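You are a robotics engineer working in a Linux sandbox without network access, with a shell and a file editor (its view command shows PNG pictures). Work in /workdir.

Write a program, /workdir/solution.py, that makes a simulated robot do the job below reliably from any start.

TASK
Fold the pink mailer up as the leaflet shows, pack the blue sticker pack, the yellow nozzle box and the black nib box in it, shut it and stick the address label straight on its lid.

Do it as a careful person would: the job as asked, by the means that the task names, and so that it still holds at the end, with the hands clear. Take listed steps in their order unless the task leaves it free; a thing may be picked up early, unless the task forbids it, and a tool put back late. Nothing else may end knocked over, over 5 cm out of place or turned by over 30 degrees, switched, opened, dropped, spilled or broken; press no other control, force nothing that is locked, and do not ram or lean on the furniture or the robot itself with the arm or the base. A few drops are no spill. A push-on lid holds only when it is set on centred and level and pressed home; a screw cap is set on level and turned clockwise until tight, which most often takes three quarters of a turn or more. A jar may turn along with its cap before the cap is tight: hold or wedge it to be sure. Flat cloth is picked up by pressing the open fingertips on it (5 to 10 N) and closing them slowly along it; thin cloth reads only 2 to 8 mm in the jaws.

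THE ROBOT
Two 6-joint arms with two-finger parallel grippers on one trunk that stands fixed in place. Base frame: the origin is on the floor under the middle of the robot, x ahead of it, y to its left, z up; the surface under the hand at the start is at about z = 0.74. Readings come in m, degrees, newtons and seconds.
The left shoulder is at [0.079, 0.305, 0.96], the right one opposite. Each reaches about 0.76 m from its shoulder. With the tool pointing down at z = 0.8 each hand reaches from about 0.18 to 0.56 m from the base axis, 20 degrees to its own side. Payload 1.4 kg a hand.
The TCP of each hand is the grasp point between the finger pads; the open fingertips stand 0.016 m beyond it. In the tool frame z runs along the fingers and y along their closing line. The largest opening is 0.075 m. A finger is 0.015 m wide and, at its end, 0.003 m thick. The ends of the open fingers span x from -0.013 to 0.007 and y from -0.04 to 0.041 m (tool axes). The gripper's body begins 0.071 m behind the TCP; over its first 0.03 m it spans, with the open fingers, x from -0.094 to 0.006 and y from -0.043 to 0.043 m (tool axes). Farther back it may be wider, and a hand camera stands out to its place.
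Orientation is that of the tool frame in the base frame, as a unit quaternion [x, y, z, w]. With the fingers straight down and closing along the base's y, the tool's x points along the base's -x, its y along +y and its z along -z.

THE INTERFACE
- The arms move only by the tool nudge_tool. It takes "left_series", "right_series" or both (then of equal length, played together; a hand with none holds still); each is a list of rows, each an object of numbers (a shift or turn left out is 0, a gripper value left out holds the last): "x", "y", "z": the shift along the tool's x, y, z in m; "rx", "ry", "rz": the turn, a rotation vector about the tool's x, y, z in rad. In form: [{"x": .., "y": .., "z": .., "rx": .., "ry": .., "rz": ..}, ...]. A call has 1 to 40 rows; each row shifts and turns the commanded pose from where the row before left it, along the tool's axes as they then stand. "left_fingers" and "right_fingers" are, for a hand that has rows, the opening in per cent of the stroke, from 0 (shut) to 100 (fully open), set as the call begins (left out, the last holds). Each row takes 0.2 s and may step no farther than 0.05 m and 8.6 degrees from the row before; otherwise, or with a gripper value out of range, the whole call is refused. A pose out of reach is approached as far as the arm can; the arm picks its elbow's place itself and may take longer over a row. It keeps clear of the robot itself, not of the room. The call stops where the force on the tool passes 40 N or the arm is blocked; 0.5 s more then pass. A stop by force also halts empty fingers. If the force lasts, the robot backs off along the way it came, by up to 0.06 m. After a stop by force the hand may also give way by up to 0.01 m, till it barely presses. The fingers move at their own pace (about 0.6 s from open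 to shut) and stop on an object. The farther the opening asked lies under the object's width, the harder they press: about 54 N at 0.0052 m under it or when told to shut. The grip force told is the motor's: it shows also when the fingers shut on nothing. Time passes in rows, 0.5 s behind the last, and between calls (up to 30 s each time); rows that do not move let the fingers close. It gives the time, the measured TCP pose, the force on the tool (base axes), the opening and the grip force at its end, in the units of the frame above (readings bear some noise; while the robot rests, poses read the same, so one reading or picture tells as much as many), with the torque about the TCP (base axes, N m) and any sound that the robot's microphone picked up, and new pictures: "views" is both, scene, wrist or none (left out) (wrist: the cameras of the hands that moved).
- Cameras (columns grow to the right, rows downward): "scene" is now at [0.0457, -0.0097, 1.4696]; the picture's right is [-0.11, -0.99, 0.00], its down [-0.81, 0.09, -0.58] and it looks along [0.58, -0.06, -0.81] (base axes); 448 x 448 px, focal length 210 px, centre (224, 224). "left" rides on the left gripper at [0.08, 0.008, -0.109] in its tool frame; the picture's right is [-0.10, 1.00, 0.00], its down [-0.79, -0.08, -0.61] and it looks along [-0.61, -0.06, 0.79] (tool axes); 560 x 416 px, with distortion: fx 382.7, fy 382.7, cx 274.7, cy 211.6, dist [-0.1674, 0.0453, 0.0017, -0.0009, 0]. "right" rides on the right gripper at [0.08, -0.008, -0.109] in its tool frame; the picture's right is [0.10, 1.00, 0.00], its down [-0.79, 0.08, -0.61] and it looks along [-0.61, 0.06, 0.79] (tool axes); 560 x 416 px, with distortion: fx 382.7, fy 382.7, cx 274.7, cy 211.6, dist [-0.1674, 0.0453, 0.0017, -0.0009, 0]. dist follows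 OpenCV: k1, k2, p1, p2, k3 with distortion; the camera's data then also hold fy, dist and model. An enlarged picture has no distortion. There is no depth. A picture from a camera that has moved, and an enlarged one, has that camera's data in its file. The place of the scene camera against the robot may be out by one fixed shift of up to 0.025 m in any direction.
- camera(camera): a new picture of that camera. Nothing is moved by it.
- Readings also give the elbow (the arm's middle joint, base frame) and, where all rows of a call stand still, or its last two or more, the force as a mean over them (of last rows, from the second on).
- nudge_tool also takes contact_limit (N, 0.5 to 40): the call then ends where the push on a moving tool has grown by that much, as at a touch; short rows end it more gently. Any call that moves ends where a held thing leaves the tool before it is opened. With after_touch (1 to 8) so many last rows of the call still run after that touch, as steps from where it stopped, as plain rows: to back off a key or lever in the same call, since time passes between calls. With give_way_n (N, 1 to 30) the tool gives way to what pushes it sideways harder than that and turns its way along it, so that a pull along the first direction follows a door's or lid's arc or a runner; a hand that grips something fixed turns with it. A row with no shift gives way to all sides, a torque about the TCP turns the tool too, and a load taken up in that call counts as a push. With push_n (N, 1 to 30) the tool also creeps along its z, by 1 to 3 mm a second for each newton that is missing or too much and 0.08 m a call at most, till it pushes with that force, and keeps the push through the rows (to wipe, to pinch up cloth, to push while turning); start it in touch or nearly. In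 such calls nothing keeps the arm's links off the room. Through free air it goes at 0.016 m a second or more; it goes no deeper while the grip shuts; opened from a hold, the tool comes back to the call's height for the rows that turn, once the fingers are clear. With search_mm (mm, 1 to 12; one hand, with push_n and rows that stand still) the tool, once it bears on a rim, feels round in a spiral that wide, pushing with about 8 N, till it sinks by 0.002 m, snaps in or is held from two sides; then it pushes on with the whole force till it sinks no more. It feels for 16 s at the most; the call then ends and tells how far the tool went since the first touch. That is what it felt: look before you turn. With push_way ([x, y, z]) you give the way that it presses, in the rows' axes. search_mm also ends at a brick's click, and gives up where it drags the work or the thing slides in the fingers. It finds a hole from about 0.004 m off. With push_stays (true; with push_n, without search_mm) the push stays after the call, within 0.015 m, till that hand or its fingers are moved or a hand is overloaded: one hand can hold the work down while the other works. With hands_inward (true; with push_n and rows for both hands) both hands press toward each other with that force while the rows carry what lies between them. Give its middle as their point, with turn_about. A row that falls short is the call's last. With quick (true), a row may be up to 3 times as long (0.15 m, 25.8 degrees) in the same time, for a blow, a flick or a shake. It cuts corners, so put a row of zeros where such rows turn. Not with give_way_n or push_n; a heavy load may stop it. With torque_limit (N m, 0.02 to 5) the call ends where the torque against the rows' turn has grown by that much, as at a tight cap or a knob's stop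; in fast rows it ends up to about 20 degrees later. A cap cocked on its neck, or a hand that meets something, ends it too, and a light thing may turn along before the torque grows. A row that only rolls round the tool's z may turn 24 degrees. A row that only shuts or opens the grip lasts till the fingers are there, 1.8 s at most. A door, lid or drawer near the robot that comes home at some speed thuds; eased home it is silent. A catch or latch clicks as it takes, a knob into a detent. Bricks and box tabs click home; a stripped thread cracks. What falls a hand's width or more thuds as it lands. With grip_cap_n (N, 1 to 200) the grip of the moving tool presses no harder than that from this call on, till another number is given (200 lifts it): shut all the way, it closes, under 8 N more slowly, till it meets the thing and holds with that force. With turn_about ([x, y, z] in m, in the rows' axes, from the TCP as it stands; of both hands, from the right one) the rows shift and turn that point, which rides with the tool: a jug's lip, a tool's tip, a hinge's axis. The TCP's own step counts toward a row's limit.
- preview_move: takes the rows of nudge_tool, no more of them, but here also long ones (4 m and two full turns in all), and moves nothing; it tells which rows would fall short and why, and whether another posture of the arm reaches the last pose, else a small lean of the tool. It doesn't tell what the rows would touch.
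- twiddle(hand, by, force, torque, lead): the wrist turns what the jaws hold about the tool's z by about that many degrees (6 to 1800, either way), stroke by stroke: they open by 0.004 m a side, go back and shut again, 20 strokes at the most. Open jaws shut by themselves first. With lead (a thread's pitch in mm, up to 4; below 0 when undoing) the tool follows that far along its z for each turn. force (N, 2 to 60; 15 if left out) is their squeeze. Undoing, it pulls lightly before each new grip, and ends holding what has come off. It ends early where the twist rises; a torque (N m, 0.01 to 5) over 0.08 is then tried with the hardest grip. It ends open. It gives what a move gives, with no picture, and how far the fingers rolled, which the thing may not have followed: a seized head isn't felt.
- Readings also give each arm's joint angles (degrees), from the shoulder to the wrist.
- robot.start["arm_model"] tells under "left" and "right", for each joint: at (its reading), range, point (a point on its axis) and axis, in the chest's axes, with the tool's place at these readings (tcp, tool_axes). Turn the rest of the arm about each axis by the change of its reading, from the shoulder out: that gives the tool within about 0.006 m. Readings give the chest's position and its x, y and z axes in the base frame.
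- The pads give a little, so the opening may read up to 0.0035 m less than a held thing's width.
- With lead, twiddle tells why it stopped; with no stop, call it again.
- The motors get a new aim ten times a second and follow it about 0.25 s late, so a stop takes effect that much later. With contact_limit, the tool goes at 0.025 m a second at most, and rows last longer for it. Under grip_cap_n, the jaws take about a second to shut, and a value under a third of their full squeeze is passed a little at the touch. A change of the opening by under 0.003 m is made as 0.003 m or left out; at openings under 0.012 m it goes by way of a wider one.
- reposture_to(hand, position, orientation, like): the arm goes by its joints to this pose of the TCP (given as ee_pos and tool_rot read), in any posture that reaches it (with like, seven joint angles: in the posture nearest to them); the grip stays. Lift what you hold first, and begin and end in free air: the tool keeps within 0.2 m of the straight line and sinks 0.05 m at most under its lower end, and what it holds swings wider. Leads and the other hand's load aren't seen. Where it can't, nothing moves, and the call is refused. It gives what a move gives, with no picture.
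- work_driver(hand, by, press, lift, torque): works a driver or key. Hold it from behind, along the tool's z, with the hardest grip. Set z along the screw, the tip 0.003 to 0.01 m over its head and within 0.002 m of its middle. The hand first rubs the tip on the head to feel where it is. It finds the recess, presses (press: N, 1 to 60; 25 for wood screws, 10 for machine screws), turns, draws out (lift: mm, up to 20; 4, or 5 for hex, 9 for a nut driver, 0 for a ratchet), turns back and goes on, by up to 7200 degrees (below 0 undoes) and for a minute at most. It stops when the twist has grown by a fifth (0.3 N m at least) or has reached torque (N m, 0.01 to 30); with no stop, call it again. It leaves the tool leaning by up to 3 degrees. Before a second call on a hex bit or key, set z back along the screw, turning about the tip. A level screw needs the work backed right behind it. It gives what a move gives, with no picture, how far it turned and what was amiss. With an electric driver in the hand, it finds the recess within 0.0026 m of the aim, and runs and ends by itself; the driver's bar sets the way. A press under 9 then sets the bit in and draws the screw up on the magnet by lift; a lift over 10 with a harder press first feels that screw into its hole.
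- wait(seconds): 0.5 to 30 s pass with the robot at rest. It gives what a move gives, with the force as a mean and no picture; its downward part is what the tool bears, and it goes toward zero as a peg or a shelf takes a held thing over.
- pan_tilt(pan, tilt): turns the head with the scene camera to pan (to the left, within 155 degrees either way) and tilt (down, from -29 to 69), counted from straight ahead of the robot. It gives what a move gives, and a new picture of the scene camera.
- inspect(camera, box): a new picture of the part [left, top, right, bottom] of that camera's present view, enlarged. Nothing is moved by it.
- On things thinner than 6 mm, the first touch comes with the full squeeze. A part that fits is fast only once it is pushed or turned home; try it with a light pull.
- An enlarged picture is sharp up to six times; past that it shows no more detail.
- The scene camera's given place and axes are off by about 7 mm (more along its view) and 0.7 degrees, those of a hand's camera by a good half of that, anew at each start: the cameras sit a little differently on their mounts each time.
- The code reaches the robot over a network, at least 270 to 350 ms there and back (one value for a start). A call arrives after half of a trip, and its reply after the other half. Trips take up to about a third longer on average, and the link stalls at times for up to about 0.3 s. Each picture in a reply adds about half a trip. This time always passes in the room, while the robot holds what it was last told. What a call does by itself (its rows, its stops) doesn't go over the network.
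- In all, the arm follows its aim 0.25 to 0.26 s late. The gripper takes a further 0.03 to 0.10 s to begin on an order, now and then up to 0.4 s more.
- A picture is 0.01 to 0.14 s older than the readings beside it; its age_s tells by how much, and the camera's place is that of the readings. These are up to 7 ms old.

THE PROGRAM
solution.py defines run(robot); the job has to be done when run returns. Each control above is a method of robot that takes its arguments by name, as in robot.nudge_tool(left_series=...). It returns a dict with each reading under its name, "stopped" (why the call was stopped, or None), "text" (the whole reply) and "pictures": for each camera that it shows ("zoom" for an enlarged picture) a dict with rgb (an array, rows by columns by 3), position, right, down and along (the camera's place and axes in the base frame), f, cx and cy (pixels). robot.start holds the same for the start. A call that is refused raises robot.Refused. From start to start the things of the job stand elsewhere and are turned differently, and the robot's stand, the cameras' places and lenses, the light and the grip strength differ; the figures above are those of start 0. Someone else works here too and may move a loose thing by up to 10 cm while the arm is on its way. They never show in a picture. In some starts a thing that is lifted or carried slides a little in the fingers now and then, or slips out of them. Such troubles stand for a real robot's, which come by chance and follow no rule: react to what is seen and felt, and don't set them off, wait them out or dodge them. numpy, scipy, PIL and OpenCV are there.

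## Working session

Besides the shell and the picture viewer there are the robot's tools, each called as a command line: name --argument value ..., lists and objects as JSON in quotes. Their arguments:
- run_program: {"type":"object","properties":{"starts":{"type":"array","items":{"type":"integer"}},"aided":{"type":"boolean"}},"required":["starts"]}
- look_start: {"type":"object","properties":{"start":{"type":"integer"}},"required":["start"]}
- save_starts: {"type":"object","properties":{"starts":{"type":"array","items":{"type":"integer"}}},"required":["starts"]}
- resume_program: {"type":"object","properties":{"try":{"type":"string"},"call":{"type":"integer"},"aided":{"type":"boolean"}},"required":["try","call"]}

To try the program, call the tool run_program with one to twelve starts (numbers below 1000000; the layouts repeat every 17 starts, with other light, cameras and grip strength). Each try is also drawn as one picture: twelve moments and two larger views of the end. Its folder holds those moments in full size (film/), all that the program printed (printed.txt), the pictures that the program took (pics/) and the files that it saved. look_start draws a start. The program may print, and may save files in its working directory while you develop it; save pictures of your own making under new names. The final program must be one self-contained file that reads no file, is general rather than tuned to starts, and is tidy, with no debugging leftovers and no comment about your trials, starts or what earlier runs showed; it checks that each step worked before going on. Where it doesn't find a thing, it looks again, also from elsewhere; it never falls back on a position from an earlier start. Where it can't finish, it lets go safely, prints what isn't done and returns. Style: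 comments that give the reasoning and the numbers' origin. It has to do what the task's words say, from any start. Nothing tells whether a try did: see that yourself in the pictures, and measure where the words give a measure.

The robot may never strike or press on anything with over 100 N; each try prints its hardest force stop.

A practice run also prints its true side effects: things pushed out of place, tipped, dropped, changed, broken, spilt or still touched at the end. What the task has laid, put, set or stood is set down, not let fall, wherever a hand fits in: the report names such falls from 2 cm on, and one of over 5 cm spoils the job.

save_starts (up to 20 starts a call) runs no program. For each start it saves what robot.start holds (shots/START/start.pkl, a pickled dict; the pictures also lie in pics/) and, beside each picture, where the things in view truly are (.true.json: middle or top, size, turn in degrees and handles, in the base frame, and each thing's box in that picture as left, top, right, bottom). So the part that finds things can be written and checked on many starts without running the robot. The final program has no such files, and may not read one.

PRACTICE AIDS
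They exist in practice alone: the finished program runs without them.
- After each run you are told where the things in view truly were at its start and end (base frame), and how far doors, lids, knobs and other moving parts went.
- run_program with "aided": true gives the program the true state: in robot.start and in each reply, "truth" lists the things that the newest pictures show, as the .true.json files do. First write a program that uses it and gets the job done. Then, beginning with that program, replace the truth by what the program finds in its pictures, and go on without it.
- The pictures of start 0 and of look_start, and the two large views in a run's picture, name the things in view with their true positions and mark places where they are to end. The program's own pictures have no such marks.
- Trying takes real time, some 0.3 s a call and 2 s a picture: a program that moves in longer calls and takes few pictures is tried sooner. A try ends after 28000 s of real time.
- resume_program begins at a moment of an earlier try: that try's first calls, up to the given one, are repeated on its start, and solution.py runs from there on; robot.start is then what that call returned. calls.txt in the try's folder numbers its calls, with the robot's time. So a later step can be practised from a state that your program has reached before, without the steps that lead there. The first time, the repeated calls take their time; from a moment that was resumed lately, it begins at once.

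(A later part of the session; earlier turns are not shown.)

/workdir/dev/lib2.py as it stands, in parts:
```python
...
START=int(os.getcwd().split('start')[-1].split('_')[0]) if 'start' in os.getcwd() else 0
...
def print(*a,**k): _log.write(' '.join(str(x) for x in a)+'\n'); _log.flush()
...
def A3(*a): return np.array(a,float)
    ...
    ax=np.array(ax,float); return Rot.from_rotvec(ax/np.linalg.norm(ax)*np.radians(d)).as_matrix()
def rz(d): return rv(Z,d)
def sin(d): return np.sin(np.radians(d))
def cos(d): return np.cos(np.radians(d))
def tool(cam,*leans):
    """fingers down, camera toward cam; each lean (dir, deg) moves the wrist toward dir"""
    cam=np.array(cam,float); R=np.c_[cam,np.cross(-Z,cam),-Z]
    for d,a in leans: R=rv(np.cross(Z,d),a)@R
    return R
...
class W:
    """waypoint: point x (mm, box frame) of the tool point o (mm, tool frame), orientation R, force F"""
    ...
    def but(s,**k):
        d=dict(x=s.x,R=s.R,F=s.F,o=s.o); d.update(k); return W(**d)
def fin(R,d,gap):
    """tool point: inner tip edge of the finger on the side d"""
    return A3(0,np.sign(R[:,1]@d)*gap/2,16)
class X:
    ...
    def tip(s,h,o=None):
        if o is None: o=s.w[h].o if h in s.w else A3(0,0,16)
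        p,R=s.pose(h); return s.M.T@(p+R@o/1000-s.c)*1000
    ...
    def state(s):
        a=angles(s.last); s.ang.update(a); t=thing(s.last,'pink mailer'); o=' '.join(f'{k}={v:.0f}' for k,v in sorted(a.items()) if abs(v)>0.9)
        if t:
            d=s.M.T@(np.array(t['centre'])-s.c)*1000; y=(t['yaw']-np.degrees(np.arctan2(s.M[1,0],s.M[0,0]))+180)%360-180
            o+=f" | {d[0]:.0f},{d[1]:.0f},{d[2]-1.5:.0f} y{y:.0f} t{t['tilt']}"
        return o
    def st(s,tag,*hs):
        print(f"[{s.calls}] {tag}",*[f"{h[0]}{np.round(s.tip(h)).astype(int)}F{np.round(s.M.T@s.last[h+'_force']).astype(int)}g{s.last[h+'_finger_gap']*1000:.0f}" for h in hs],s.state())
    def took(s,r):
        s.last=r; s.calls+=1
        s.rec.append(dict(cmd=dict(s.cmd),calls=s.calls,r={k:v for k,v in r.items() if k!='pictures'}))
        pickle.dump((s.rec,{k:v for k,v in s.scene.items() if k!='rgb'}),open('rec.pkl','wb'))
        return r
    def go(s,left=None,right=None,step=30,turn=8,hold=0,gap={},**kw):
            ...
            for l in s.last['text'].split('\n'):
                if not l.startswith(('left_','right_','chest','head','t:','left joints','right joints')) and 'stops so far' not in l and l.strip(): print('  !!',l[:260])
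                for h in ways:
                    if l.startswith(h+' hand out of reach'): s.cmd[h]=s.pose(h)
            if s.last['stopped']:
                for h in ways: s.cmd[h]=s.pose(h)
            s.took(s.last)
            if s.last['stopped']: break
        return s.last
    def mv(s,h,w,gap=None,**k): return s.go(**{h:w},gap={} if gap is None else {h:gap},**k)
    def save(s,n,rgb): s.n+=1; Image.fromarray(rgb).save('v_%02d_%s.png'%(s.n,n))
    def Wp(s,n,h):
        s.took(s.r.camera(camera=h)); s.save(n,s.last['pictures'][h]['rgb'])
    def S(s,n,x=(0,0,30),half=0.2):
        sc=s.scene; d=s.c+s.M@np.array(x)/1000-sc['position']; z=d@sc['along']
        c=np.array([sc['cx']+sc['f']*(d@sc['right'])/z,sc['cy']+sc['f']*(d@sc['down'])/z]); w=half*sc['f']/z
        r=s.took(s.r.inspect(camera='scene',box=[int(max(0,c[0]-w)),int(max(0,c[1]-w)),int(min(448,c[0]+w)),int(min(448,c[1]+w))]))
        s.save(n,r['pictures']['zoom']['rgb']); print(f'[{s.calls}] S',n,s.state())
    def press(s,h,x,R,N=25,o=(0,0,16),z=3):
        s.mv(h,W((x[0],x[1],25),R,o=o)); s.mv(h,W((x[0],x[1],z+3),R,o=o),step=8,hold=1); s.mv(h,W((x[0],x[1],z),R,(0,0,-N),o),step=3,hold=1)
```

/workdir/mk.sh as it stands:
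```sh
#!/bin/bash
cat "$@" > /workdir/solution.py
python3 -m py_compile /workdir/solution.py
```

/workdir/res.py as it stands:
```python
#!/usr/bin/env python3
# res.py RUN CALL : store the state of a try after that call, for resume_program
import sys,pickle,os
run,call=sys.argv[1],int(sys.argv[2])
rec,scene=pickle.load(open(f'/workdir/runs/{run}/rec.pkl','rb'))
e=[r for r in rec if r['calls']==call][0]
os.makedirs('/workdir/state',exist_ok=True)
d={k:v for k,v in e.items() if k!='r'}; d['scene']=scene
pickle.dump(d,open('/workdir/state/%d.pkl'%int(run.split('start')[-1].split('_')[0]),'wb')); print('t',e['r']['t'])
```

```bash
cd /workdir
python3 - <<'EOF'
import re
s=open('/workdir/dev/lib2.py').read()
s=s.replace("        s.last=r; s.calls+=1\n","        s.last={**s.last,**r}; s.calls+=1\n")
s=s.replace("        return r\n    def go","        return s.last\n    def go")
open('/workdir/dev/lib2.py','w').write(s)
EOF
cat > dev/prim.py <<'EOF'
def flift(b,h,hh,E,d,L,R,N,top,gap=75):
    """friction lift of edge E, inward d"""
    E=A3(*E,0); o=fin(R,-d,gap)
    b.mv(h,W(E-10*d+20*Z,R,o=o),gap=gap); b.mv(h,W(E-10*d+1*Z,R,-6*Z,o),step=5,hold=1); b.st('touch',h,hh); z0=b.tip(h)[2]
    b.mv(h,[W(E-8*d+(z0+.2)*Z,R,1*d,o),W(E+6*d+(z0+.2)*Z,R,3*d-1*Z,o),W(E+6*d+z0*Z,R,6*d-2*Z,o)],step=3,hold=1); b.st('edge',h); e=b.tip(h); e[2]=z0
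    def arc(t,n=N): return W(e+L*(1-cos(t))*d+L*sin(t)*Z,R,(n*cos(t)+min(t/10,2)*sin(t))*d+(-n*sin(t)+min(t/10,2)*cos(t)-1)*Z,o)
    b.mv(h,arc(0),step=5,hold=1); b.st('pre',h,hh)
    for t in range(0,top,25):
        b.mv(h,[arc(t+k) for k in (3,6,10,15,20,25)]); b.st(t+25,h,hh)
    return e,o
def through(b,h,Hg,d,L,R,o,r,end=178,N=8,a0=30):
    """push a raised flap (hinge point Hg) over until flat"""
    Hg=A3(*Hg,3)
    b.mv(h,[W(Hg-(L+12)*d+(L+8)*Z,R,o=o),W(Hg-(L+8)*d+14*Z,R,o=o)],step=15); b.st('rel',h)
    ws=[W(Hg-r*cos(a)*d+r*sin(a)*Z,R,o=o) for a in range(20,end-10,10)]
    ws.append(W(Hg+r*d+4*Z,R,-N*Z,o))
    b.mv(h,ws,step=10,hold=2); b.st('flat',h)
    b.mv(h,[W(Hg-r*cos(a)*d+r*sin(a)*Z,R,o=o) for a in range(160,50,-20)]+[W(Hg-50*d+r*Z,R,o=o),W(Hg-50*d+100*Z,R,o=o)],step=20); b.st('rel',h)
EOF
cat > dev/e7.py <<'EOF'
def run(robot):
    b=X(robot); k=(START//17)%5; h='left'; hh='right'
    b.go(left=W((-200,-50,200),tool(-V)),right=W((250,-50,200),tool(-V)),gap={'left':75,'right':0})
    if k==0:   # front wall, direct
        b.press(hh,(10,45),tool(-V,(U,25)),24); b.st('hold',hh)
        R=tool(-U,(-V,12)); b.mv(h,W((-60,-130,120),R)); b.Wp('cal',h)
        e,o=flift(b,h,hh,(-40,-135),V,71,R,9,75)
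        b.S('up',(0,-60,30))
        b.mv(h,W((-40,-150,80),R,o=o),step=15)
        b.mv(hh,b.w[hh].but(x=(10,45,25),F=O)); b.press(hh,(75,40),tool(-V,(U,25)),24)
        through(b,h,(-40,-64),V,71,R,o,45)
        b.S('end',(0,-60,30))
    elif k==1: # creep
        b.press(hh,(50,-95),tool(-V,(U,20)),20); b.st('hold',hh)
        R=tool(-V,(-U,12)); e,o=flift(b,h,hh,(-159.5,-95),U,60,R,9,50)
        b.mv(h,W((-175,-95,75),R,o=o),step=10,hold=2); b.st('rel',h); b.mv(h,W((-165,-95,15),R,o=o))
        for wait in (0,0,0,5,25,0):
            b.mv(h,[W((-125,-95,30),R,o=o),W((-95,-95,35),R,2*U,o)],step=12); b.st('push',h)
            if wait: b.took(robot.wait(seconds=wait))
            b.mv(h,W((-150,-95,30),R,o=o),step=20); b.st(f'rel {wait}',h)
        b.took(robot.wait(seconds=20)); b.st('later',h)
        b.mv(h,[W((-150,-95,90),R,o=o),W((-140,-95,90),tool(-V))],gap=0); b.mv(h,W((-130,-95,3),tool(-V),-5*Z),step=10,hold=2); b.st('back flat',h)
        b.mv(h,W((-130,-95,90),tool(-V)),hold=2); b.st('rel',h)
        R=tool(-V,(-U,12)); b.mv(h,W((-172,-95,90),R,o=o),gap=75)
        through(b,h,(-100,-95),U,60,R,o,40,N=20)
    elif k==2: # side wall
        h,hh=hh,h
        b.go(left=W((-100,-0,200),tool(-V)),right=W((250,-0,200),tool(-V)),gap={'left':0,'right':75})
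        b.press(hh,(0,0),tool(-V,(-U,20)),24); b.st('hold',hh)
        R=tool(-V,(U,12)); b.Wp('cal',h); e,o=flift(b,h,hh,(249.4,0),-U,72,R,9,75)
        b.S('up',(150,0,30))
        b.mv(h,W((262,0,90),R,o=o),step=15)
        b.mv(hh,b.w[hh].but(x=(0,0,25),F=O)); b.press(hh,(-50,0),tool(-V,(-U,25)),24)
        through(b,h,(178,0),-U,72,R,o,50)
        b.S('end',(150,0,30))
    elif k==3: # pinch and rock
        E=A3(-40,-135,0)
        R=tool(-U,(-V,8)); o=fin(R,-V,75); b.mv(h,W((-60,-130,120),R)); b.Wp('cal',h)
        b.mv(h,W(E-9*V+25*Z,R,o=o)); b.mv(h,W(E-8*V+Z,R,-6*Z,o),step=5,hold=1); b.st('touch',h); z0=b.tip(h)[2]+0.3
        b.mv(h,[W(E-6*V+z0*Z,R,1*Z,o),W(E+10*V+z0*Z,R,3*V,o)],step=3,hold=1); b.st('edge',h); e=b.tip(h); e[2]=z0
        R=tool(-U,(-V,2.5)); b.mv(h,W(e+37.5*V+1.5*Z,R,-20*Z),step=3,hold=1); b.st('both',h); b.Wp('both',h)
        b.mv(h,b.w[h],gap=0,hold=8,grip_cap_n=9); b.st('squeeze',h)
        oi=fin(R,V,b.last[h+'_finger_gap']*1000); p=b.tip(h,oi); p[2]=z0+3
        for t in range(0,60,15):
            b.mv(h,[W(p,tool(-U,(V,t+j-2)),-22*Z,oi) for j in (3,6,9,12,15)]); b.st(t+15,h)
        b.S('up',(0,-60,30))
        b.mv(h,b.w[h].but(F=O),gap=75,hold=4); b.st('rel',h)
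    else:      # back ear, then back wall by it
        h,hh='right','left'
        b.go(left=W((-50,50,200),tool(-V)),right=W((200,50,200),tool(-V)),gap={'left':0,'right':75})
        b.press(hh,(-50,80),tool(-V,(-U,20),(-V,10)),22); b.st('hold',hh)
        R=tool(-V,(U,12),(-V,5))
        e,o=flift(b,h,hh,(159.5,92),-U,60,R,9,75)
        b.mv(h,W((175,92,75),R,o=o),step=15)
        b.mv(hh,b.w[hh].but(x=(-50,80,25),F=O)); b.press(hh,(-80,20),tool(-V,(-U,25)),24)
        through(b,h,(100,92),-U,60,R,o,40)
        R=tool(-V,(-V,5)); b.mv(h,W((98,100,90),R),gap=40); b.mv(h,W((98,100,38),R),step=15); b.mv(h,b.w[h],gap=0,hold=6,grip_cap_n=12); b.st('grip',h)
        for t0 in (0,30,60):
            ws=[]
            for t in range(t0+6,t0+31,6):
                ws.append(W((98,64+36*cos(t)-43*sin(t),2+36*sin(t)+43*cos(t)),tool(-V,(-V,5+t/3)),o=(0,0,9)))
            b.mv(h,ws,hold=1); b.st(t,h,hh)
        b.mv(h,b.w[h].but(F=-15*Z),hold=2); b.st('down',h,hh)
        b.S('up',(50,64,100),0.25); b.Wp('up',h)
        b.mv(hh,b.w[hh].but(x=(-100,0,100),F=O)); b.st('alone',h); b.S('up',(50,64,100),0.25)
EOF
./mk.sh dev/kin.py dev/lib2.py dev/prim.py dev/e7.py; python3 -c "import ast;ast.parse(open('solution.py').read())"
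```

```text
(no output)
```

run_program --starts '[11,28,45,62,79]' --aided true

```text
start 11: the program ran to its end; ended at 52 s after 23 calls; force stops 0; side effects: mo box is still touched; picture: runs/016_start11/film.png
truly, at the start (base frame, m): pink mailer middle [0.403, 0.12, 0.741], turned -89.0 degrees; blue sticker pack middle [0.361, -0.365, 0.756], turned 14.0 degrees; pink mailer inside top [0.407, 0.12, 0.743], turned -89.0 degrees; yellow nozzle box middle [0.341, -0.282, 0.756], turned 14.0 degrees; black nib box middle [0.381, -0.447, 0.756], turned 14.0 degrees; address label middle [0.469, 0.41, 0.815], turned -61.0 degrees; pink mailer front wall middle [0.304, 0.118, 0.741], turned to 0.0 degrees (shut 90.0, open 0.0); pink mailer right front ear middle [0.307, -0.01, 0.741], turned to -0.0 degrees (shut 90.0, open 0.0); pink mailer right inner wall middle [0.407, -0.096, 0.741], turned to 0.0 degrees (shut 90.0, open 0.0); pink mailer left front ear middle [0.302, 0.247, 0.741], turned to -0.0 degrees (shut 90.0, open 0.0); pink mailer right outer wall middle [0.406, -0.019, 0.741], turned to 0.0 degrees (shut 90.0, open 0.0); pink mailer right wall top middle [0.407, -0.057, 0.741], turned to 0.0 degrees (shut 90.0, open 0.0); order goods board middle [0.361, -0.365, 0.744], turned 14.0 degrees; pink mailer left outer wall middle [0.4, 0.259, 0.741], turned to 0.0 degrees (shut 90.0, open 0.0); pink mailer back wall middle [0.503, 0.122, 0.741], turned to -0.0 degrees (shut 90.0, open 0.0); pink mailer left wall top middle [0.4, 0.298, 0.741], turned to 0.0 degrees (shut 90.0, open 0.0)
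truly, at the end (base frame, m): pink mailer middle [0.403, 0.12, 0.741], turned -89.0 degrees; pink mailer inside top [0.407, 0.12, 0.743], turned -89.0 degrees; yellow nozzle box middle [0.341, -0.282, 0.756], turned 14.0 degrees; black nib box middle [0.381, -0.447, 0.756], turned 14.0 degrees; pink mailer right outer wall middle [0.406, -0.019, 0.742], turned to 0.1 degrees (shut 90.0, open 0.0); pink mailer right back ear middle [0.504, -0.007, 0.742], turned to 0.0 degrees (shut 90.0, open 0.0); pink mailer right wall top middle [0.406, -0.058, 0.742], turned to -0.0 degrees (shut 90.0, open 0.0); pink mailer back wall middle [0.503, 0.122, 0.741], turned to 0.0 degrees (shut 90.0, open 0.0); pink mailer front wall middle [0.304, 0.118, 0.742], turned to -0.0 degrees (shut 90.0, open 0.0); pink mailer right inner wall middle [0.407, -0.096, 0.742], turned to -0.0 degrees (shut 90.0, open 0.0); pink mailer right front ear middle [0.307, -0.011, 0.742], turned to 0.0 degrees (shut 90.0, open 0.0); pink mailer left front ear middle [0.302, 0.247, 0.742], turned to -0.0 degrees (shut 90.0, open 0.0); pink mailer right lid wing middle [0.603, 0.005, 0.741], turned to 0.0 degrees (shut 90.0, open 0.0); pink mailer left outer wall middle [0.4, 0.259, 0.742], turned to 0.0 degrees (shut 90.0, open 0.0); pink mailer lid middle [0.6, 0.123, 0.742], turned to -0.0 degrees (shut 90.0, open 0.0); pink mailer left wall top middle [0.4, 0.298, 0.742], turned to -0.0 degrees (shut 90.0, open 0.0)
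truly, parts that move: pink mailer front wall turns from 90 (shut) to 0 (open) degrees: 0 at the start, 0 to 0.1 on the way, -0 at the end; pink mailer right front ear turns from 90 (shut) to 0 (open) degrees: -0 at the start, -0 to -0 on the way, 0 at the end; pink mailer right inner wall turns from 90 (shut) to 0 (open) degrees: 0 at the start, 0 to 0 on the way, -0 at the end; pink mailer left front ear turns from 90 (shut) to 0 (open) degrees: -0 at the start, -0 to -0 on the way, -0 at the end; pink mailer right outer wall turns from 90 (shut) to 0 (open) degrees: 0 at the start, 0 to 0.1 on the way, 0.1 at the end; pink mailer right wall top turns from 90 (shut) to 0 (open) degrees: 0 at the start, 0 to 0 on the way, -0 at the end; pink mailer left outer wall turns from 90 (shut) to 0 (open) degrees: 0 at the start, 0 to 0 on the way, 0 at the end; pink mailer back wall turns from 90 (shut) to 0 (open) degrees: -0 at the start, -0 to -0 on the way, 0 at the end

start 28: the program ran to its end; ended at 121 s after 34 calls; force stops 0; side effects: mo box front is still touched; picture: runs/016_start28/film.png
truly, at the start (base frame, m): pink mailer middle [0.403, 0.12, 0.741], turned -89.0 degrees; blue sticker pack middle [0.361, -0.365, 0.756], turned 14.0 degrees; pink mailer inside top [0.407, 0.12, 0.743], turned -89.0 degrees; yellow nozzle box middle [0.341, -0.282, 0.756], turned 14.0 degrees; black nib box middle [0.381, -0.447, 0.756], turned 14.0 degrees; address label middle [0.469, 0.41, 0.815], turned -61.0 degrees; pink mailer front wall middle [0.304, 0.118, 0.741], turned to 0.0 degrees (shut 90.0, open 0.0); pink mailer right front ear middle [0.307, -0.01, 0.741], turned to -0.0 degrees (shut 90.0, open 0.0); pink mailer right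 outer wall middle [0.406, -0.019, 0.741], turned to 0.0 degrees (shut 90.0, open 0.0); pink mailer left front ear middle [0.302, 0.247, 0.741], turned to -0.0 degrees (shut 90.0, open 0.0); pink mailer right wall top middle [0.407, -0.057, 0.741], turned to 0.0 degrees (shut 90.0, open 0.0); pink mailer back wall middle [0.503, 0.122, 0.741], turned to -0.0 degrees (shut 90.0, open 0.0); pink mailer left outer wall middle [0.4, 0.259, 0.741], turned to 0.0 degrees (shut 90.0, open 0.0); pink mailer right inner wall middle [0.407, -0.096, 0.741], turned to 0.0 degrees (shut 90.0, open 0.0); pink mailer right back ear middle [0.504, -0.006, 0.741], turned to 0.0 degrees (shut 90.0, open 0.0); order goods board middle [0.361, -0.365, 0.744], turned 14.0 degrees
truly, at the end (base frame, m): pink mailer middle [0.403, 0.12, 0.742], turned -89.0 degrees; pink mailer inside top [0.407, 0.12, 0.743], turned -89.0 degrees; yellow nozzle box middle [0.341, -0.282, 0.756], turned 14.0 degrees; black nib box middle [0.381, -0.447, 0.756], turned 14.0 degrees; address label middle [0.469, 0.41, 0.815], turned -61.0 degrees; pink mailer front wall middle [0.304, 0.118, 0.741], turned to 0.0 degrees (shut 90.0, open 0.0); pink mailer right front ear middle [0.307, -0.01, 0.742], turned to 0.0 degrees (shut 90.0, open 0.0); pink mailer left front ear middle [0.303, 0.217, 0.77], turned to 91.7 degrees (shut 90.0, open 0.0); pink mailer right outer wall middle [0.406, -0.019, 0.742], turned to 0.0 degrees (shut 90.0, open 0.0); pink mailer right wall top middle [0.407, -0.058, 0.742], turned to -0.0 degrees (shut 90.0, open 0.0); pink mailer left outer wall middle [0.4, 0.259, 0.742], turned to 0.0 degrees (shut 90.0, open 0.0); pink mailer left wall top middle [0.4, 0.298, 0.742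], turned to -0.0 degrees (shut 90.0, open 0.0); pink mailer left inner wall middle [0.399, 0.336, 0.742], turned to -0.0 degrees (shut 90.0, open 0.0); pink mailer right inner wall middle [0.407, -0.096, 0.742], turned to -0.0 degrees (shut 90.0, open 0.0); pink mailer back wall middle [0.503, 0.122, 0.742], turned to -0.0 degrees (shut 90.0, open 0.0); pink mailer right back ear middle [0.504, -0.007, 0.742], turned to 0.0 degrees (shut 90.0, open 0.0)
truly, parts that move: pink mailer front wall turns from 90 (shut) to 0 (open) degrees: 0 at the start, 0 to 0 on the way, 0 at the end; pink mailer right front ear turns from 90 (shut) to 0 (open) degrees: -0 at the start, -0 to -0 on the way, 0 at the end; pink mailer right outer wall turns from 90 (shut) to 0 (open) degrees: 0 at the start, 0 to 0 on the way, 0 at the end; pink mailer left front ear turns from 90 (shut) to 0 (open) degrees: -0 at the start, -0 to 172 on the way, 91.7 at the end; pink mailer right wall top turns from 90 (shut) to 0 (open) degrees: 0 at the start, 0 to 0 on the way, -0 at the end; pink mailer back wall turns from 90 (shut) to 0 (open) degrees: -0 at the start, -0 to -0 on the way, -0 at the end; pink mailer left outer wall turns from 90 (shut) to 0 (open) degrees: 0 at the start, 0 to 0 on the way, 0 at the end; pink mailer right inner wall turns from 90 (shut) to 0 (open) degrees: 0 at the start, 0 to 0 on the way, -0 at the end

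start 45: the program ran to its end; ended at 47 s after 23 calls; force stops 0; side effects: mo box is still touched; picture: runs/016_start45/film.png
truly, at the start (base frame, m): pink mailer middle [0.403, 0.12, 0.741], turned -89.0 degrees; blue sticker pack middle [0.361, -0.365, 0.756], turned 14.0 degrees; pink mailer inside top [0.407, 0.12, 0.743], turned -89.0 degrees; yellow nozzle box middle [0.341, -0.282, 0.756], turned 14.0 degrees; black nib box middle [0.381, -0.447, 0.756], turned 14.0 degrees; address label middle [0.469, 0.41, 0.815], turned -61.0 degrees; label feeder middle [0.503, 0.428, 0.777], turned -61.0 degrees; pink mailer left inner wall middle [0.399, 0.336, 0.741], turned to 0.0 degrees (shut 90.0, open 0.0); pink mailer left wall top middle [0.4, 0.298, 0.741], turned to 0.0 degrees (shut 90.0, open 0.0); pink mailer left outer wall middle [0.4, 0.259, 0.741], turned to 0.0 degrees (shut 90.0, open 0.0); pink mailer left front ear middle [0.302, 0.247, 0.741], turned to -0.0 degrees (shut 90.0, open 0.0); pink mailer right inner wall middle [0.407, -0.096, 0.741], turned to 0.0 degrees (shut 90.0, open 0.0); pink mailer right front ear middle [0.307, -0.01, 0.741], turned to -0.0 degrees (shut 90.0, open 0.0); pink mailer right wall top middle [0.407, -0.057, 0.741], turned to 0.0 degrees (shut 90.0, open 0.0); order goods board middle [0.361, -0.365, 0.744], turned 14.0 degrees; pink mailer left back ear middle [0.499, 0.251, 0.741], turned to 0.0 degrees (shut 90.0, open 0.0)
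truly, at the end (base frame, m): pink mailer middle [0.403, 0.12, 0.741], turned -89.0 degrees; blue sticker pack middle [0.361, -0.365, 0.756], turned 14.0 degrees; pink mailer inside top [0.407, 0.121, 0.743], turned -89.0 degrees; yellow nozzle box middle [0.341, -0.282, 0.756], turned 14.0 degrees; address label middle [0.469, 0.41, 0.815], turned -61.0 degrees; pink mailer left outer wall middle [0.4, 0.259, 0.741], turned to 0.0 degrees (shut 90.0, open 0.0); pink mailer right inner wall middle [0.407, -0.059, 0.778], turned to 82.9 degrees (shut 90.0, open 0.0); pink mailer back wall middle [0.503, 0.122, 0.741], turned to 0.0 degrees (shut 90.0, open 0.0); pink mailer front wall middle [0.304, 0.118, 0.741], turned to 0.0 degrees (shut 90.0, open 0.0); pink mailer left wall top middle [0.4, 0.298, 0.742], turned to -0.0 degrees (shut 90.0, open 0.0); pink mailer left back ear middle [0.499, 0.251, 0.741], turned to 0.0 degrees (shut 90.0, open 0.0); pink mailer left front ear middle [0.302, 0.247, 0.742], turned to 0.0 degrees (shut 90.0, open 0.0); pink mailer right wall top middle [0.407, -0.057, 0.742], turned to 10.1 degrees (shut 90.0, open 0.0); pink mailer right outer wall middle [0.406, -0.019, 0.742], turned to 0.1 degrees (shut 90.0, open 0.0); pink mailer left inner wall middle [0.399, 0.337, 0.742], turned to -0.0 degrees (shut 90.0, open 0.0); pink mailer right front ear middle [0.307, -0.01, 0.742], turned to 0.0 degrees (shut 90.0, open 0.0)
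truly, parts that move: pink mailer left inner wall turns from 90 (shut) to 0 (open) degrees: 0 at the start, 0 to 0 on the way, -0 at the end; pink mailer left wall top turns from 90 (shut) to 0 (open) degrees: 0 at the start, 0 to 0 on the way, -0 at the end; pink mailer left outer wall turns from 90 (shut) to 0 (open) degrees: 0 at the start, 0 to 0 on the way, 0 at the end; pink mailer left front ear turns from 90 (shut) to 0 (open) degrees: -0 at the start, -0 to -0 on the way, 0 at the end; pink mailer right inner wall turns from 90 (shut) to 0 (open) degrees: 0 at the start, 0 to 154.3 on the way, 82.9 at the end; pink mailer right front ear turns from 90 (shut) to 0 (open) degrees: -0 at the start, -0 to -0 on the way, 0 at the end; pink mailer right wall top turns from 90 (shut) to 0 (open) degrees: 0 at the start, 0 to 25.7 on the way, 10.1 at the end; pink mailer left back ear turns from 90 (shut) to 0 (open) degrees: 0 at the start, 0 to 0 on the way, 0 at the end

start 62: the program ran to its end; ended at 33 s after 15 calls; force stops 1, the hardest at 55 N; side effects: none; picture: runs/016_start62/film.png
truly, at the start (base frame, m): pink mailer middle [0.403, 0.12, 0.741], turned -89.0 degrees; blue sticker pack middle [0.361, -0.365, 0.756], turned 14.0 degrees; pink mailer inside top [0.407, 0.12, 0.743], turned -89.0 degrees; yellow nozzle box middle [0.341, -0.282, 0.756], turned 14.0 degrees; black nib box middle [0.381, -0.447, 0.756], turned 14.0 degrees; address label middle [0.469, 0.41, 0.815], turned -61.0 degrees; pink mailer right inner wall middle [0.407, -0.096, 0.741], turned to 0.0 degrees (shut 90.0, open 0.0); pink mailer right front ear middle [0.307, -0.01, 0.741], turned to -0.0 degrees (shut 90.0, open 0.0); pink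 mailer right wall top middle [0.407, -0.057, 0.741], turned to 0.0 degrees (shut 90.0, open 0.0); pink mailer left inner wall middle [0.399, 0.336, 0.741], turned to 0.0 degrees (shut 90.0, open 0.0); pink mailer right outer wall middle [0.406, -0.019, 0.741], turned to 0.0 degrees (shut 90.0, open 0.0); pink mailer left wall top middle [0.4, 0.298, 0.741], turned to 0.0 degrees (shut 90.0, open 0.0); label feeder middle [0.503, 0.428, 0.777], turned -61.0 degrees; pink mailer left front ear middle [0.302, 0.247, 0.741], turned to -0.0 degrees (shut 90.0, open 0.0); pink mailer left outer wall middle [0.4, 0.259, 0.741], turned to 0.0 degrees (shut 90.0, open 0.0); order goods board middle [0.361, -0.365, 0.744], turned 14.0 degrees
truly, at the end (base frame, m): pink mailer middle [0.441, 0.113, 0.742], turned -85.0 degrees; blue sticker pack middle [0.361, -0.365, 0.756], turned 14.0 degrees; pink mailer inside top [0.445, 0.113, 0.743], turned -85.0 degrees; yellow nozzle box middle [0.341, -0.282, 0.756], turned 14.0 degrees; black nib box middle [0.381, -0.447, 0.756], turned 14.0 degrees; address label middle [0.469, 0.41, 0.815], turned -61.0 degrees; pink mailer front wall middle [0.342, 0.104, 0.742], turned to 0.0 degrees (shut 90.0, open 0.0); pink mailer left front ear middle [0.331, 0.232, 0.742], turned to 0.7 degrees (shut 90.0, open 0.0); pink mailer left outer wall middle [0.428, 0.251, 0.742], turned to 0.1 degrees (shut 90.0, open 0.0); pink mailer left wall top middle [0.425, 0.29, 0.742], turned to -0.1 degrees (shut 90.0, open 0.0); pink mailer right front ear middle [0.354, -0.024, 0.742], turned to 0.8 degrees (shut 90.0, open 0.0); pink mailer back wall middle [0.54, 0.121, 0.742], turned to -0.1 degrees (shut 90.0, open 0.0); pink mailer right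 outer wall middle [0.453, -0.026, 0.742], turned to 0.1 degrees (shut 90.0, open 0.0); pink mailer left inner wall middle [0.421, 0.328, 0.742], turned to -0.1 degrees (shut 90.0, open 0.0); pink mailer left back ear middle [0.527, 0.25, 0.742], turned to 0.0 degrees (shut 90.0, open 0.0); pink mailer right wall top middle [0.456, -0.065, 0.742], turned to -0.1 degrees (shut 90.0, open 0.0)
truly, parts that move: pink mailer right inner wall turns from 90 (shut) to 0 (open) degrees: 0 at the start, 0 to 0 on the way, -0 at the end; pink mailer right front ear turns from 90 (shut) to 0 (open) degrees: -0 at the start, -0 to 0.8 on the way, 0.8 at the end; pink mailer right wall top turns from 90 (shut) to 0 (open) degrees: 0 at the start, -0.1 to 0 on the way, -0.1 at the end; pink mailer left inner wall turns from 90 (shut) to 0 (open) degrees: 0 at the start, -0.1 to 0 on the way, -0.1 at the end; pink mailer right outer wall turns from 90 (shut) to 0 (open) degrees: 0 at the start, 0 to 0.1 on the way, 0.1 at the end; pink mailer left wall top turns from 90 (shut) to 0 (open) degrees: 0 at the start, -0.2 to 0 on the way, -0.1 at the end; pink mailer left front ear turns from 90 (shut) to 0 (open) degrees: -0 at the start, -0 to 0.7 on the way, 0.7 at the end; pink mailer left outer wall turns from 90 (shut) to 0 (open) degrees: 0 at the start, 0 to 0.2 on the way, 0.1 at the end

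start 79: the program ran to its end; ended at 53 s after 31 calls; force stops 0; side effects: none; picture: runs/016_start79/film.png
truly, at the start (base frame, m): pink mailer middle [0.403, 0.12, 0.741], turned -89.0 degrees; blue sticker pack middle [0.361, -0.365, 0.756], turned 14.0 degrees; pink mailer inside top [0.407, 0.12, 0.743], turned -89.0 degrees; yellow nozzle box middle [0.341, -0.282, 0.756], turned 14.0 degrees; black nib box middle [0.381, -0.447, 0.756], turned 14.0 degrees; address label middle [0.469, 0.41, 0.815], turned -61.0 degrees; order goods board middle [0.361, -0.365, 0.744], turned 14.0 degrees; pink mailer right inner wall middle [0.407, -0.096, 0.741], turned to 0.0 degrees (shut 90.0, open 0.0); pink mailer right wall top middle [0.407, -0.057, 0.741], turned to 0.0 degrees (shut 90.0, open 0.0); pink mailer right front ear middle [0.307, -0.01, 0.741], turned to -0.0 degrees (shut 90.0, open 0.0); pink mailer left inner wall middle [0.399, 0.336, 0.741], turned to 0.0 degrees (shut 90.0, open 0.0); pink mailer right outer wall middle [0.406, -0.019, 0.741], turned to 0.0 degrees (shut 90.0, open 0.0); pink mailer left wall top middle [0.4, 0.298, 0.741], turned to 0.0 degrees (shut 90.0, open 0.0); label feeder middle [0.503, 0.428, 0.777], turned -61.0 degrees; pink mailer left front ear middle [0.302, 0.247, 0.741], turned to -0.0 degrees (shut 90.0, open 0.0); pink mailer left outer wall middle [0.4, 0.259, 0.741], turned to 0.0 degrees (shut 90.0, open 0.0)
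truly, at the end (base frame, m): pink mailer middle [0.403, 0.121, 0.742], turned -89.0 degrees; pink mailer inside top [0.407, 0.121, 0.743], turned -89.0 degrees; address label middle [0.469, 0.41, 0.815], turned -61.0 degrees; pink mailer right outer wall middle [0.406, -0.018, 0.742], turned to 0.0 degrees (shut 90.0, open 0.0); pink mailer right wall top middle [0.406, -0.057, 0.742], turned to -0.0 degrees (shut 90.0, open 0.0); pink mailer right front ear middle [0.307, -0.01, 0.742], turned to 0.0 degrees (shut 90.0, open 0.0); pink mailer right inner wall middle [0.407, -0.095, 0.742], turned to -0.0 degrees (shut 90.0, open 0.0); pink mailer right back ear middle [0.504, -0.006, 0.742], turned to 0.9 degrees (shut 90.0, open 0.0); pink mailer left outer wall middle [0.4, 0.26, 0.741], turned to -0.0 degrees (shut 90.0, open 0.0); pink mailer left wall top middle [0.399, 0.299, 0.742], turned to 0.3 degrees (shut 90.0, open 0.0); pink mailer left inner wall middle [0.398, 0.337, 0.742], turned to -0.0 degrees (shut 90.0, open 0.0); pink mailer left front ear middle [0.302, 0.248, 0.742], turned to 0.0 degrees (shut 90.0, open 0.0); pink mailer front wall middle [0.303, 0.119, 0.742], turned to 0.0 degrees (shut 90.0, open 0.0); pink mailer back wall middle [0.502, 0.123, 0.742], turned to 0.0 degrees (shut 90.0, open 0.0); pink mailer left back ear middle [0.498, 0.252, 0.742], turned to 0.0 degrees (shut 90.0, open 0.0); pink mailer right lid wing middle [0.603, 0.007, 0.742], turned to -0.0 degrees (shut 90.0, open 0.0)
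truly, parts that move: pink mailer right inner wall turns from 90 (shut) to 0 (open) degrees: 0 at the start, 0 to 0 on the way, -0 at the end; pink mailer right wall top turns from 90 (shut) to 0 (open) degrees: 0 at the start, 0 to 0 on the way, -0 at the end; pink mailer right front ear turns from 90 (shut) to 0 (open) degrees: -0 at the start, -0 to -0 on the way, 0 at the end; pink mailer left inner wall turns from 90 (shut) to 0 (open) degrees: 0 at the start, 0 to 0 on the way, -0 at the end; pink mailer right outer wall turns from 90 (shut) to 0 (open) degrees: 0 at the start, 0 to 0 on the way, 0 at the end; pink mailer left wall top turns from 90 (shut) to 0 (open) degrees: 0 at the start, 0 to 0.3 on the way, 0.3 at the end; pink mailer left front ear turns from 90 (shut) to 0 (open) degrees: -0 at the start, -0 to -0 on the way, 0 at the end; pink mailer left outer wall turns from 90 (shut) to 0 (open) degrees: 0 at the start, 0 to 0 on the way, -0 at the end
```

```bash
cd /workdir; for r in runs/016*; do echo $r; cat $r/log.txt; done
```

```text
runs/016_start11
[4] hold r[12 43  1]F[ 0  2 20]g0  | 0,0,-0 y0 t0
[8] touch l[ -40 -147    0]F[-1 -1  8]g75 r[11 43  1]F[ 0  0 21]g0  | 0,0,-0 y0 t0
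[9] edge l[ -39 -135    0]F[ 0 -7  6]g75  | 0,0,-0 y0 t0
[10] pre l[ -39 -135    0]F[ 3 -5  2]g75 r[11 43  1]F[ 2  1 21]g0  | 0,0,-0 y0 t0
[11] 25 l[ -30 -103   32]F[ 2  0 -2]g75 r[12 43  1]F[ 1  1 21]g0  | 0,0,-0 y0 t0
[12] 50 l[-30 -86  55]F[-1 -2 -1]g75 r[12 43  1]F[-1  0 22]g0  | 0,0,-0 y0 t0
[13] 75 l[-34 -70  67]F[-1 -3  0]g75 r[12 43  1]F[ 1  1 22]g0  | 0,0,-0 y0 t0
[14] S up  | 0,0,-0 y0 t0
[20] rel l[ -41 -143   17]F[ 1 -1  3]g75  | 0,0,-0 y0 t0
[21] flat l[-40 -23   3]F[-1 -2  1]g75  | 0,0,-0 y0 t0
[22] rel l[ -40 -115  102]F[-1  0 -2]g75  | 0,0,-0 y0 t0
[23] S end  | 0,0,-0 y0 t0
runs/016_start28
[4] hold r[ 52 -97   2]F[ 2 -2 20]g0  | 0,0,1 y0 t0
[6] touch l[-171  -94    0]F[0 0 1]g75 r[ 52 -97   2]F[ 3  0 20]g0  | 0,0,1 y0 t0
[7] edge l[-156  -96    0]F[-7  2  1]g75  | 0,0,1 y0 t0
[8] pre l[-156  -96    0]F[-5  2  1]g75 r[ 52 -97   2]F[ 2 -1 19]g0  | 0,0,1 y0 t0
[9] 25 l[-151  -95   24]F[-7 -1  0]g75 r[ 52 -97   2]F[ 2  1 19]g0 Lfear=24 | 0,0,1 y0 t0
[10] 50 l[-136  -96   45]F[-6  0  4]g75 r[ 52 -97   2]F[ 2  0 20]g0 Lfear=49 | 0,0,1 y0 t0
[11] rel l[-174  -95   74]F[ 0  0 -1]g75 Lfear=21 | 0,0,1 y0 t0
[13] push l[-98 -97  36]F[-2 -2  0]g75 Lfear=91 | 0,0,1 y0 t0
[14] rel 0 l[-150  -96   31]F[-1 -3  1]g75 Lfear=45 | 0,0,1 y0 t0
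[15] push l[-94 -96  35]F[-2 -2  0]g75 Lfear=99 | 0,0,1 y0 t0
[16] rel 0 l[-151  -96   29]F[ 0  2 -2]g75 Lfear=48 | 0,0,1 y0 t0
[17] push l[-94 -96  34]F[-3 -1 -1]g75 Lfear=98 | 0,0,1 y0 t0
[18] rel 0 l[-151  -95   30]F[ 1  3 -1]g75 Lfear=51 | 0,0,1 y0 t0
[19] push l[-94 -95  35]F[-1  4 -1]g75 Lfear=99 | 0,0,1 y0 t0
[21] rel 5 l[-150  -94   30]F[-1  2 -1]g75 Lfear=57 | 0,0,1 y0 t0
[22] push l[-94 -95  35]F[-2 -3  0]g75 Lfear=99 | 0,0,1 y0 t0
[24] rel 25 l[-151  -95   31]F[-1  2  0]g75 Lfear=58 | 0,0,1 y0 t0
[25] push l[-95 -95  36]F[-2 -1 -2]g75 Lfear=98 | 0,0,1 y0 t0
[26] rel 0 l[-151  -97   30]F[ 0  3 -2]g75 Lfear=58 | 0,0,1 y0 t0
[27] later l[-151  -96   31]F[1 0 0]g75 Lfear=58 | 0,0,1 y0 t0
[29] back flat l[-159  -95    5]F[-9  1  4]g0 Lfear=15 | 0,0,1 y0 t0
[30] rel l[-133  -94   91]F[1 2 0]g0 Lfear=45 | 0,0,1 y0 t0
[32] rel l[-170  -94   18]F[0 0 3]g75 Lfear=45 | 0,0,1 y0 t0
[33] flat l[-65 -95   7]F[-1 -2 16]g75 Lfear=172 | 0,0,1 y0 t0
[34] rel l[-150  -95  103]F[ 0  0 -4]g75 Lfear=92 | 0,0,1 y0 t0
runs/016_start45
[5] hold l[-3 -2  2]F[-1 -1 23]g0  | 0,0,-0 y0 t0
[8] touch r[261   0   0]F[ 2 -2  6]g74 l[-3 -2  2]F[-2  0 23]g0  | 0,0,-0 y0 t0
[9] edge r[246   2   1]F[ 7 -5  2]g75  | 0,0,-0 y0 t0
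[10] pre r[245   2   1]F[ 8 -2  3]g75 l[-3 -2  2]F[-1  0 23]g0  | 0,0,-0 y0 t0
[11] 25 r[240   2  30]F[ 7  1 -1]g75 l[-3 -2  2]F[-1  0 23]g0 Rin=11 Rtop=11 | 0,0,-0 y0 t0
[12] 50 r[223   2  55]F[ 8 -2  3]g75 l[-3 -2  2]F[-1  1 22]g0 Rin=32 Rtop=16 | 0,0,-0 y0 t0
[13] 75 r[196   2  69]F[ 6 -5  6]g74 l[-3 -2  2]F[-3  0 23]g0 Rin=63 Rtop=12 | 0,0,-0 y0 t0
[14] S up Rin=63 Rtop=12 | 0,0,-0 y0 t0
[20] rel r[259   0  17]F[ 1 -1  2]g74 Rin=30 Rtop=2 | 0,0,-0 y0 t0
[21] flat r[135  -1   7]F[ 2 -3  9]g74 Rin=154 Rtop=26 | 0,0,-0 y0 t0
[22] rel r[230   0 102]F[ 0  0 -2]g74 Rin=83 Rtop=10 | 0,0,-0 y0 t0
[23] S end Rin=83 Rtop=10 | 0,0,-0 y0 t0
runs/016_start62
[5] touch l[ -39 -144    0]F[1 0 4]g75  | 0,0,-0 y0 t0
[6] edge l[ -38 -117    1]F[ 0 -2  2]g75  | 0,19,1 y0 t0
[7] both l[-36 -82   1]F[ 0  1 17]g75  | 0,19,1 y0 t0
[9] squeeze l[-37 -89  -1]F[ 1 -2 16]g59  | 0,20,1 y0 t0
[10] 15 l[-34 -52  -1]F[ 0 -1 12]g32  | 1,17,1 y0 t0
[11] 30 l[-31 -44  -8]F[-1 -1  9]g0  | 2,12,1 y0 t0
[12] 45 l[-31 -45 -14]F[-2 -5  9]g0  | 2,12,1 y0 t0
  IK fail left 0.0197 [ 25.  67.  64.  88.  71. -71.]
  IK fail left 0.0509 [ 25.  71.  58.  88.  71. -72.]
  IK fail left 0.0916 [ 24.  76.  49.  88.  70. -74.]
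  IK fail left 0.1975 [ 24.  86.  22.  88.  70. -75.]
  IK fail left 0.1943 [ 24.  89.  16.  88.  69. -76.]
  !! left hand out of reach, approached as far as the arm can: row 3 (row 3: joint 4 at its end (1 is at the shoulder); short by 0.006 m and 1.0 degrees)
[13] 60 l[-24 -29 -14]F[ -9 -22  17]g0  | 7,28,1 y1 t0
[14] S up  | 7,28,1 y1 t0
  !! left hand out of reach, approached as far as the arm can: row 1 (row 1: joint 4 at its end (1 is at the shoulder); short by 0.008 m and 5.0 degrees)
  !! stopped in row 1 (left hand): the force on the tool passed its limit at 55 N (the readings are from after the stop); the commanded pose is now the measured one
[15] rel l[-23 -37   1]F[1 1 2]g38  | 9,38,1 y4 t0
runs/016_start79
  !! right hand out of reach, approached as far as the arm can: row 5 (row 5: joint 4 at its end (1 is at the shoulder); short by 0.005 m and 0.0 degrees)
[5] hold l[-95  48   1]F[-2  0 25]g0  | 0,0,-0 y0 t0
[7] touch r[173  91   1]F[ 2 -4  9]g74 l[-95  48   1]F[-2  0 25]g0  | 0,0,-0 y0 t0
[8] edge r[154  90   2]F[3 5 4]g75  | 0,0,-0 y0 t0
[9] pre r[153  90   3]F[5 7 3]g75 l[-95  47   1]F[-2 -1 25]g0  | 0,0,-0 y0 t0
[10] 25 r[124  92  25]F[ 0  0 -2]g74 l[-95  47   1]F[-2  0 24]g0 Rbear=1 | 0,0,-0 y0 t0
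  IK fail right 0.002 [32. 80. 14. 75. 82. 31.]
[11] 50 r[113  89  43]F[ 3 -4  0]g74 l[-95  47   1]F[-2 -1 25]g0 Rbear=1 | 0,0,-0 y0 t0
  IK fail right 0.003 [32. 80. 14. 75. 82. 31.]
  IK fail right 0.0042 [32. 78. 17. 74. 82. 32.]
  IK fail right 0.0066 [33. 76. 21. 72. 82. 32.]
  IK fail right 0.0099 [33. 74. 24. 70. 82. 32.]
  IK fail right 0.0134 [33. 74. 25. 70. 83. 33.]
  IK fail right 0.0158 [34. 74. 25. 70. 83. 33.]
  !! right hand out of reach, approached as far as the arm can: row 1 (row 1: the arm can't take that pose from this posture; short by 0.003 m and 0.0 degrees)
[12] 75 r[113  89  44]F[ 2 -2  1]g74 l[-95  47   1]F[-2  1 25]g0 Rbear=1 | 0,0,-0 y0 t0
[18] rel r[169  92  18]F[0 2 0]g74 Rbear=1 | 0,0,-0 y0 t0
  IK fail right 0.0334 [38. 91.  2. 74. 83. 37.]
  !! right hand out of reach, approached as far as the arm can: row 6 (row 6: the arm can't take that pose from this posture; short by 0.007 m and 0.0 degrees)
[19] flat r[135  91  23]F[ 1 -1  1]g74 Rbear=1 | 0,0,-0 y0 t0
  !! right hand out of reach, approached as far as the arm can: row 1 (row 1: the arm can't take that pose from this posture; short by 0.015 m and 0.0 degrees)
[20] rel r[132  91  23]F[ 1 -2  1]g74 Rbear=1 | 0,0,-0 y0 t0
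  !! right hand out of reach, approached as far as the arm can: row 1 (row 1: the arm can't take that pose from this posture; short by 0.02 m and 4.0 degrees)
  !! right hand out of reach, approached as far as the arm can: row 1 (row 1: the arm can't take that pose from this posture; short by 0.008 m and 6.0 degrees)
  !! right hand out of reach, approached as far as the arm can: row 1 (row 1: the arm can't take that pose from this posture; short by 0.007 m and 5.0 degrees)
[23] grip r[98 89 31]F[ 0  1 -2]g25 Rbear=1 | 0,0,-0 y0 t0
  !! right hand out of reach, approached as far as the arm can: row 1 (row 1: the arm can't take that pose from this posture; short by 0.006 m and 5.0 degrees)
[24] 30 r[100  86  38]F[-2  2 -3]g2 l[-126   -9    2]F[-2  2 25]g0 Rbear=1 | 0,0,-0 y0 t0
[25] 60 r[97 44 55]F[-3  3 -1]g0 l[-126   -9    2]F[-3  1 24]g0 Rbear=1 | 0,0,-0 y0 t0
[26] 90 r[98 21 37]F[-3  2 -2]g0 l[-126   -9    2]F[-4  1 25]g0 Rbear=1 | 0,0,-0 y0 t0
[27] down r[111   1  21]F[-2  1  1]g0 l[-126   -9    2]F[-3  1 24]g0  | 0,0,-0 y0 t0
[28] S up  | 0,0,-0 y0 t0
[30] alone r[111   1  21]F[0 0 0]g0  | -1,0,1 y0 t0
[31] S up  | -1,0,1 y0 t0
```

```bash
cd /workdir
cat > dev/e8.py <<'EOF'
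def run(robot):
    b=X(robot); k=(START//17)%3; h='left'; hh='right'
    def st(tag):
        print(f"[{b.calls}] {tag}",b.tip(h).round(1),(b.M.T@b.last[h+'_force']).round(0),b.tip(hh).round(0),b.state())
    def Zm(n):
        r=b.took(robot.inspect(camera=h,box=[60,216,260,416])); b.save(n,r['pictures']['zoom']['rgb'])
    b.go(left=W((-200,-50,200),tool(-V)),right=W((250,-50,200),tool(-V)),gap={'left':75,'right':0})
    b.press(hh,(10,45),tool(-V,(U,25)),14 if k==0 else 20); H=b.w[hh]
    R=tool(-U,(-V,(10,10,20)[k])); b.mv(h,W((-60,-130,120),R)); d=V; E=A3(-40,-135,0); o=fin(R,-d,75); L=71
    b.mv(h,W(E-10*d+20*Z,R,o=o)); b.mv(h,W(E-10*d+1*Z,R,-8*Z,o),step=5,hold=1); st('touch'); z0=b.tip(h)[2]; b.Wp('touch',h)
    if k==0:
        b.mv(hh,H.but(x=H.x-20*d,F=H.F-8*d),step=5,hold=1); st('drag')
        e=b.tip(h); b.mv(h,[W(e,R,f*d-4*Z,o) for f in (3,6,9)],hold=1); st('pre'); b.Wp('pre',h)
        N=9
    else:
        N=12
        b.mv(h,[W(E-10*d+z0*Z,R,f*d,o) for f in (0,3,6,9)],step=4,hold=1); st('skim')
        for j in range(3):
            e=b.tip(h); e[2]=z0; b.mv(h,W(e+2*d,R,N*d,o),step=4,hold=1); st('skim')
        b.Wp('pre',h)
    e=b.tip(h); e[2]=z0
    def arc(t,n=N): return W(e+L*(1-cos(t))*d+L*sin(t)*Z,R,(n*cos(t)+min(t/10,2)*sin(t))*d+(-n*sin(t)+min(t/10,2)*cos(t))*Z,o)
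    for t in (0,1,2,3,5,8,12,16,22,30,40,50,60):
        b.mv(h,arc(t),step=3,hold=1); st(t)
        if t in (2,8): b.Wp('t%d'%t,h)
EOF
./mk.sh dev/kin.py dev/lib2.py dev/prim.py dev/e8.py; python3 -c "import ast;ast.parse(open('solution.py').read())"
```

```text
(no output)
```

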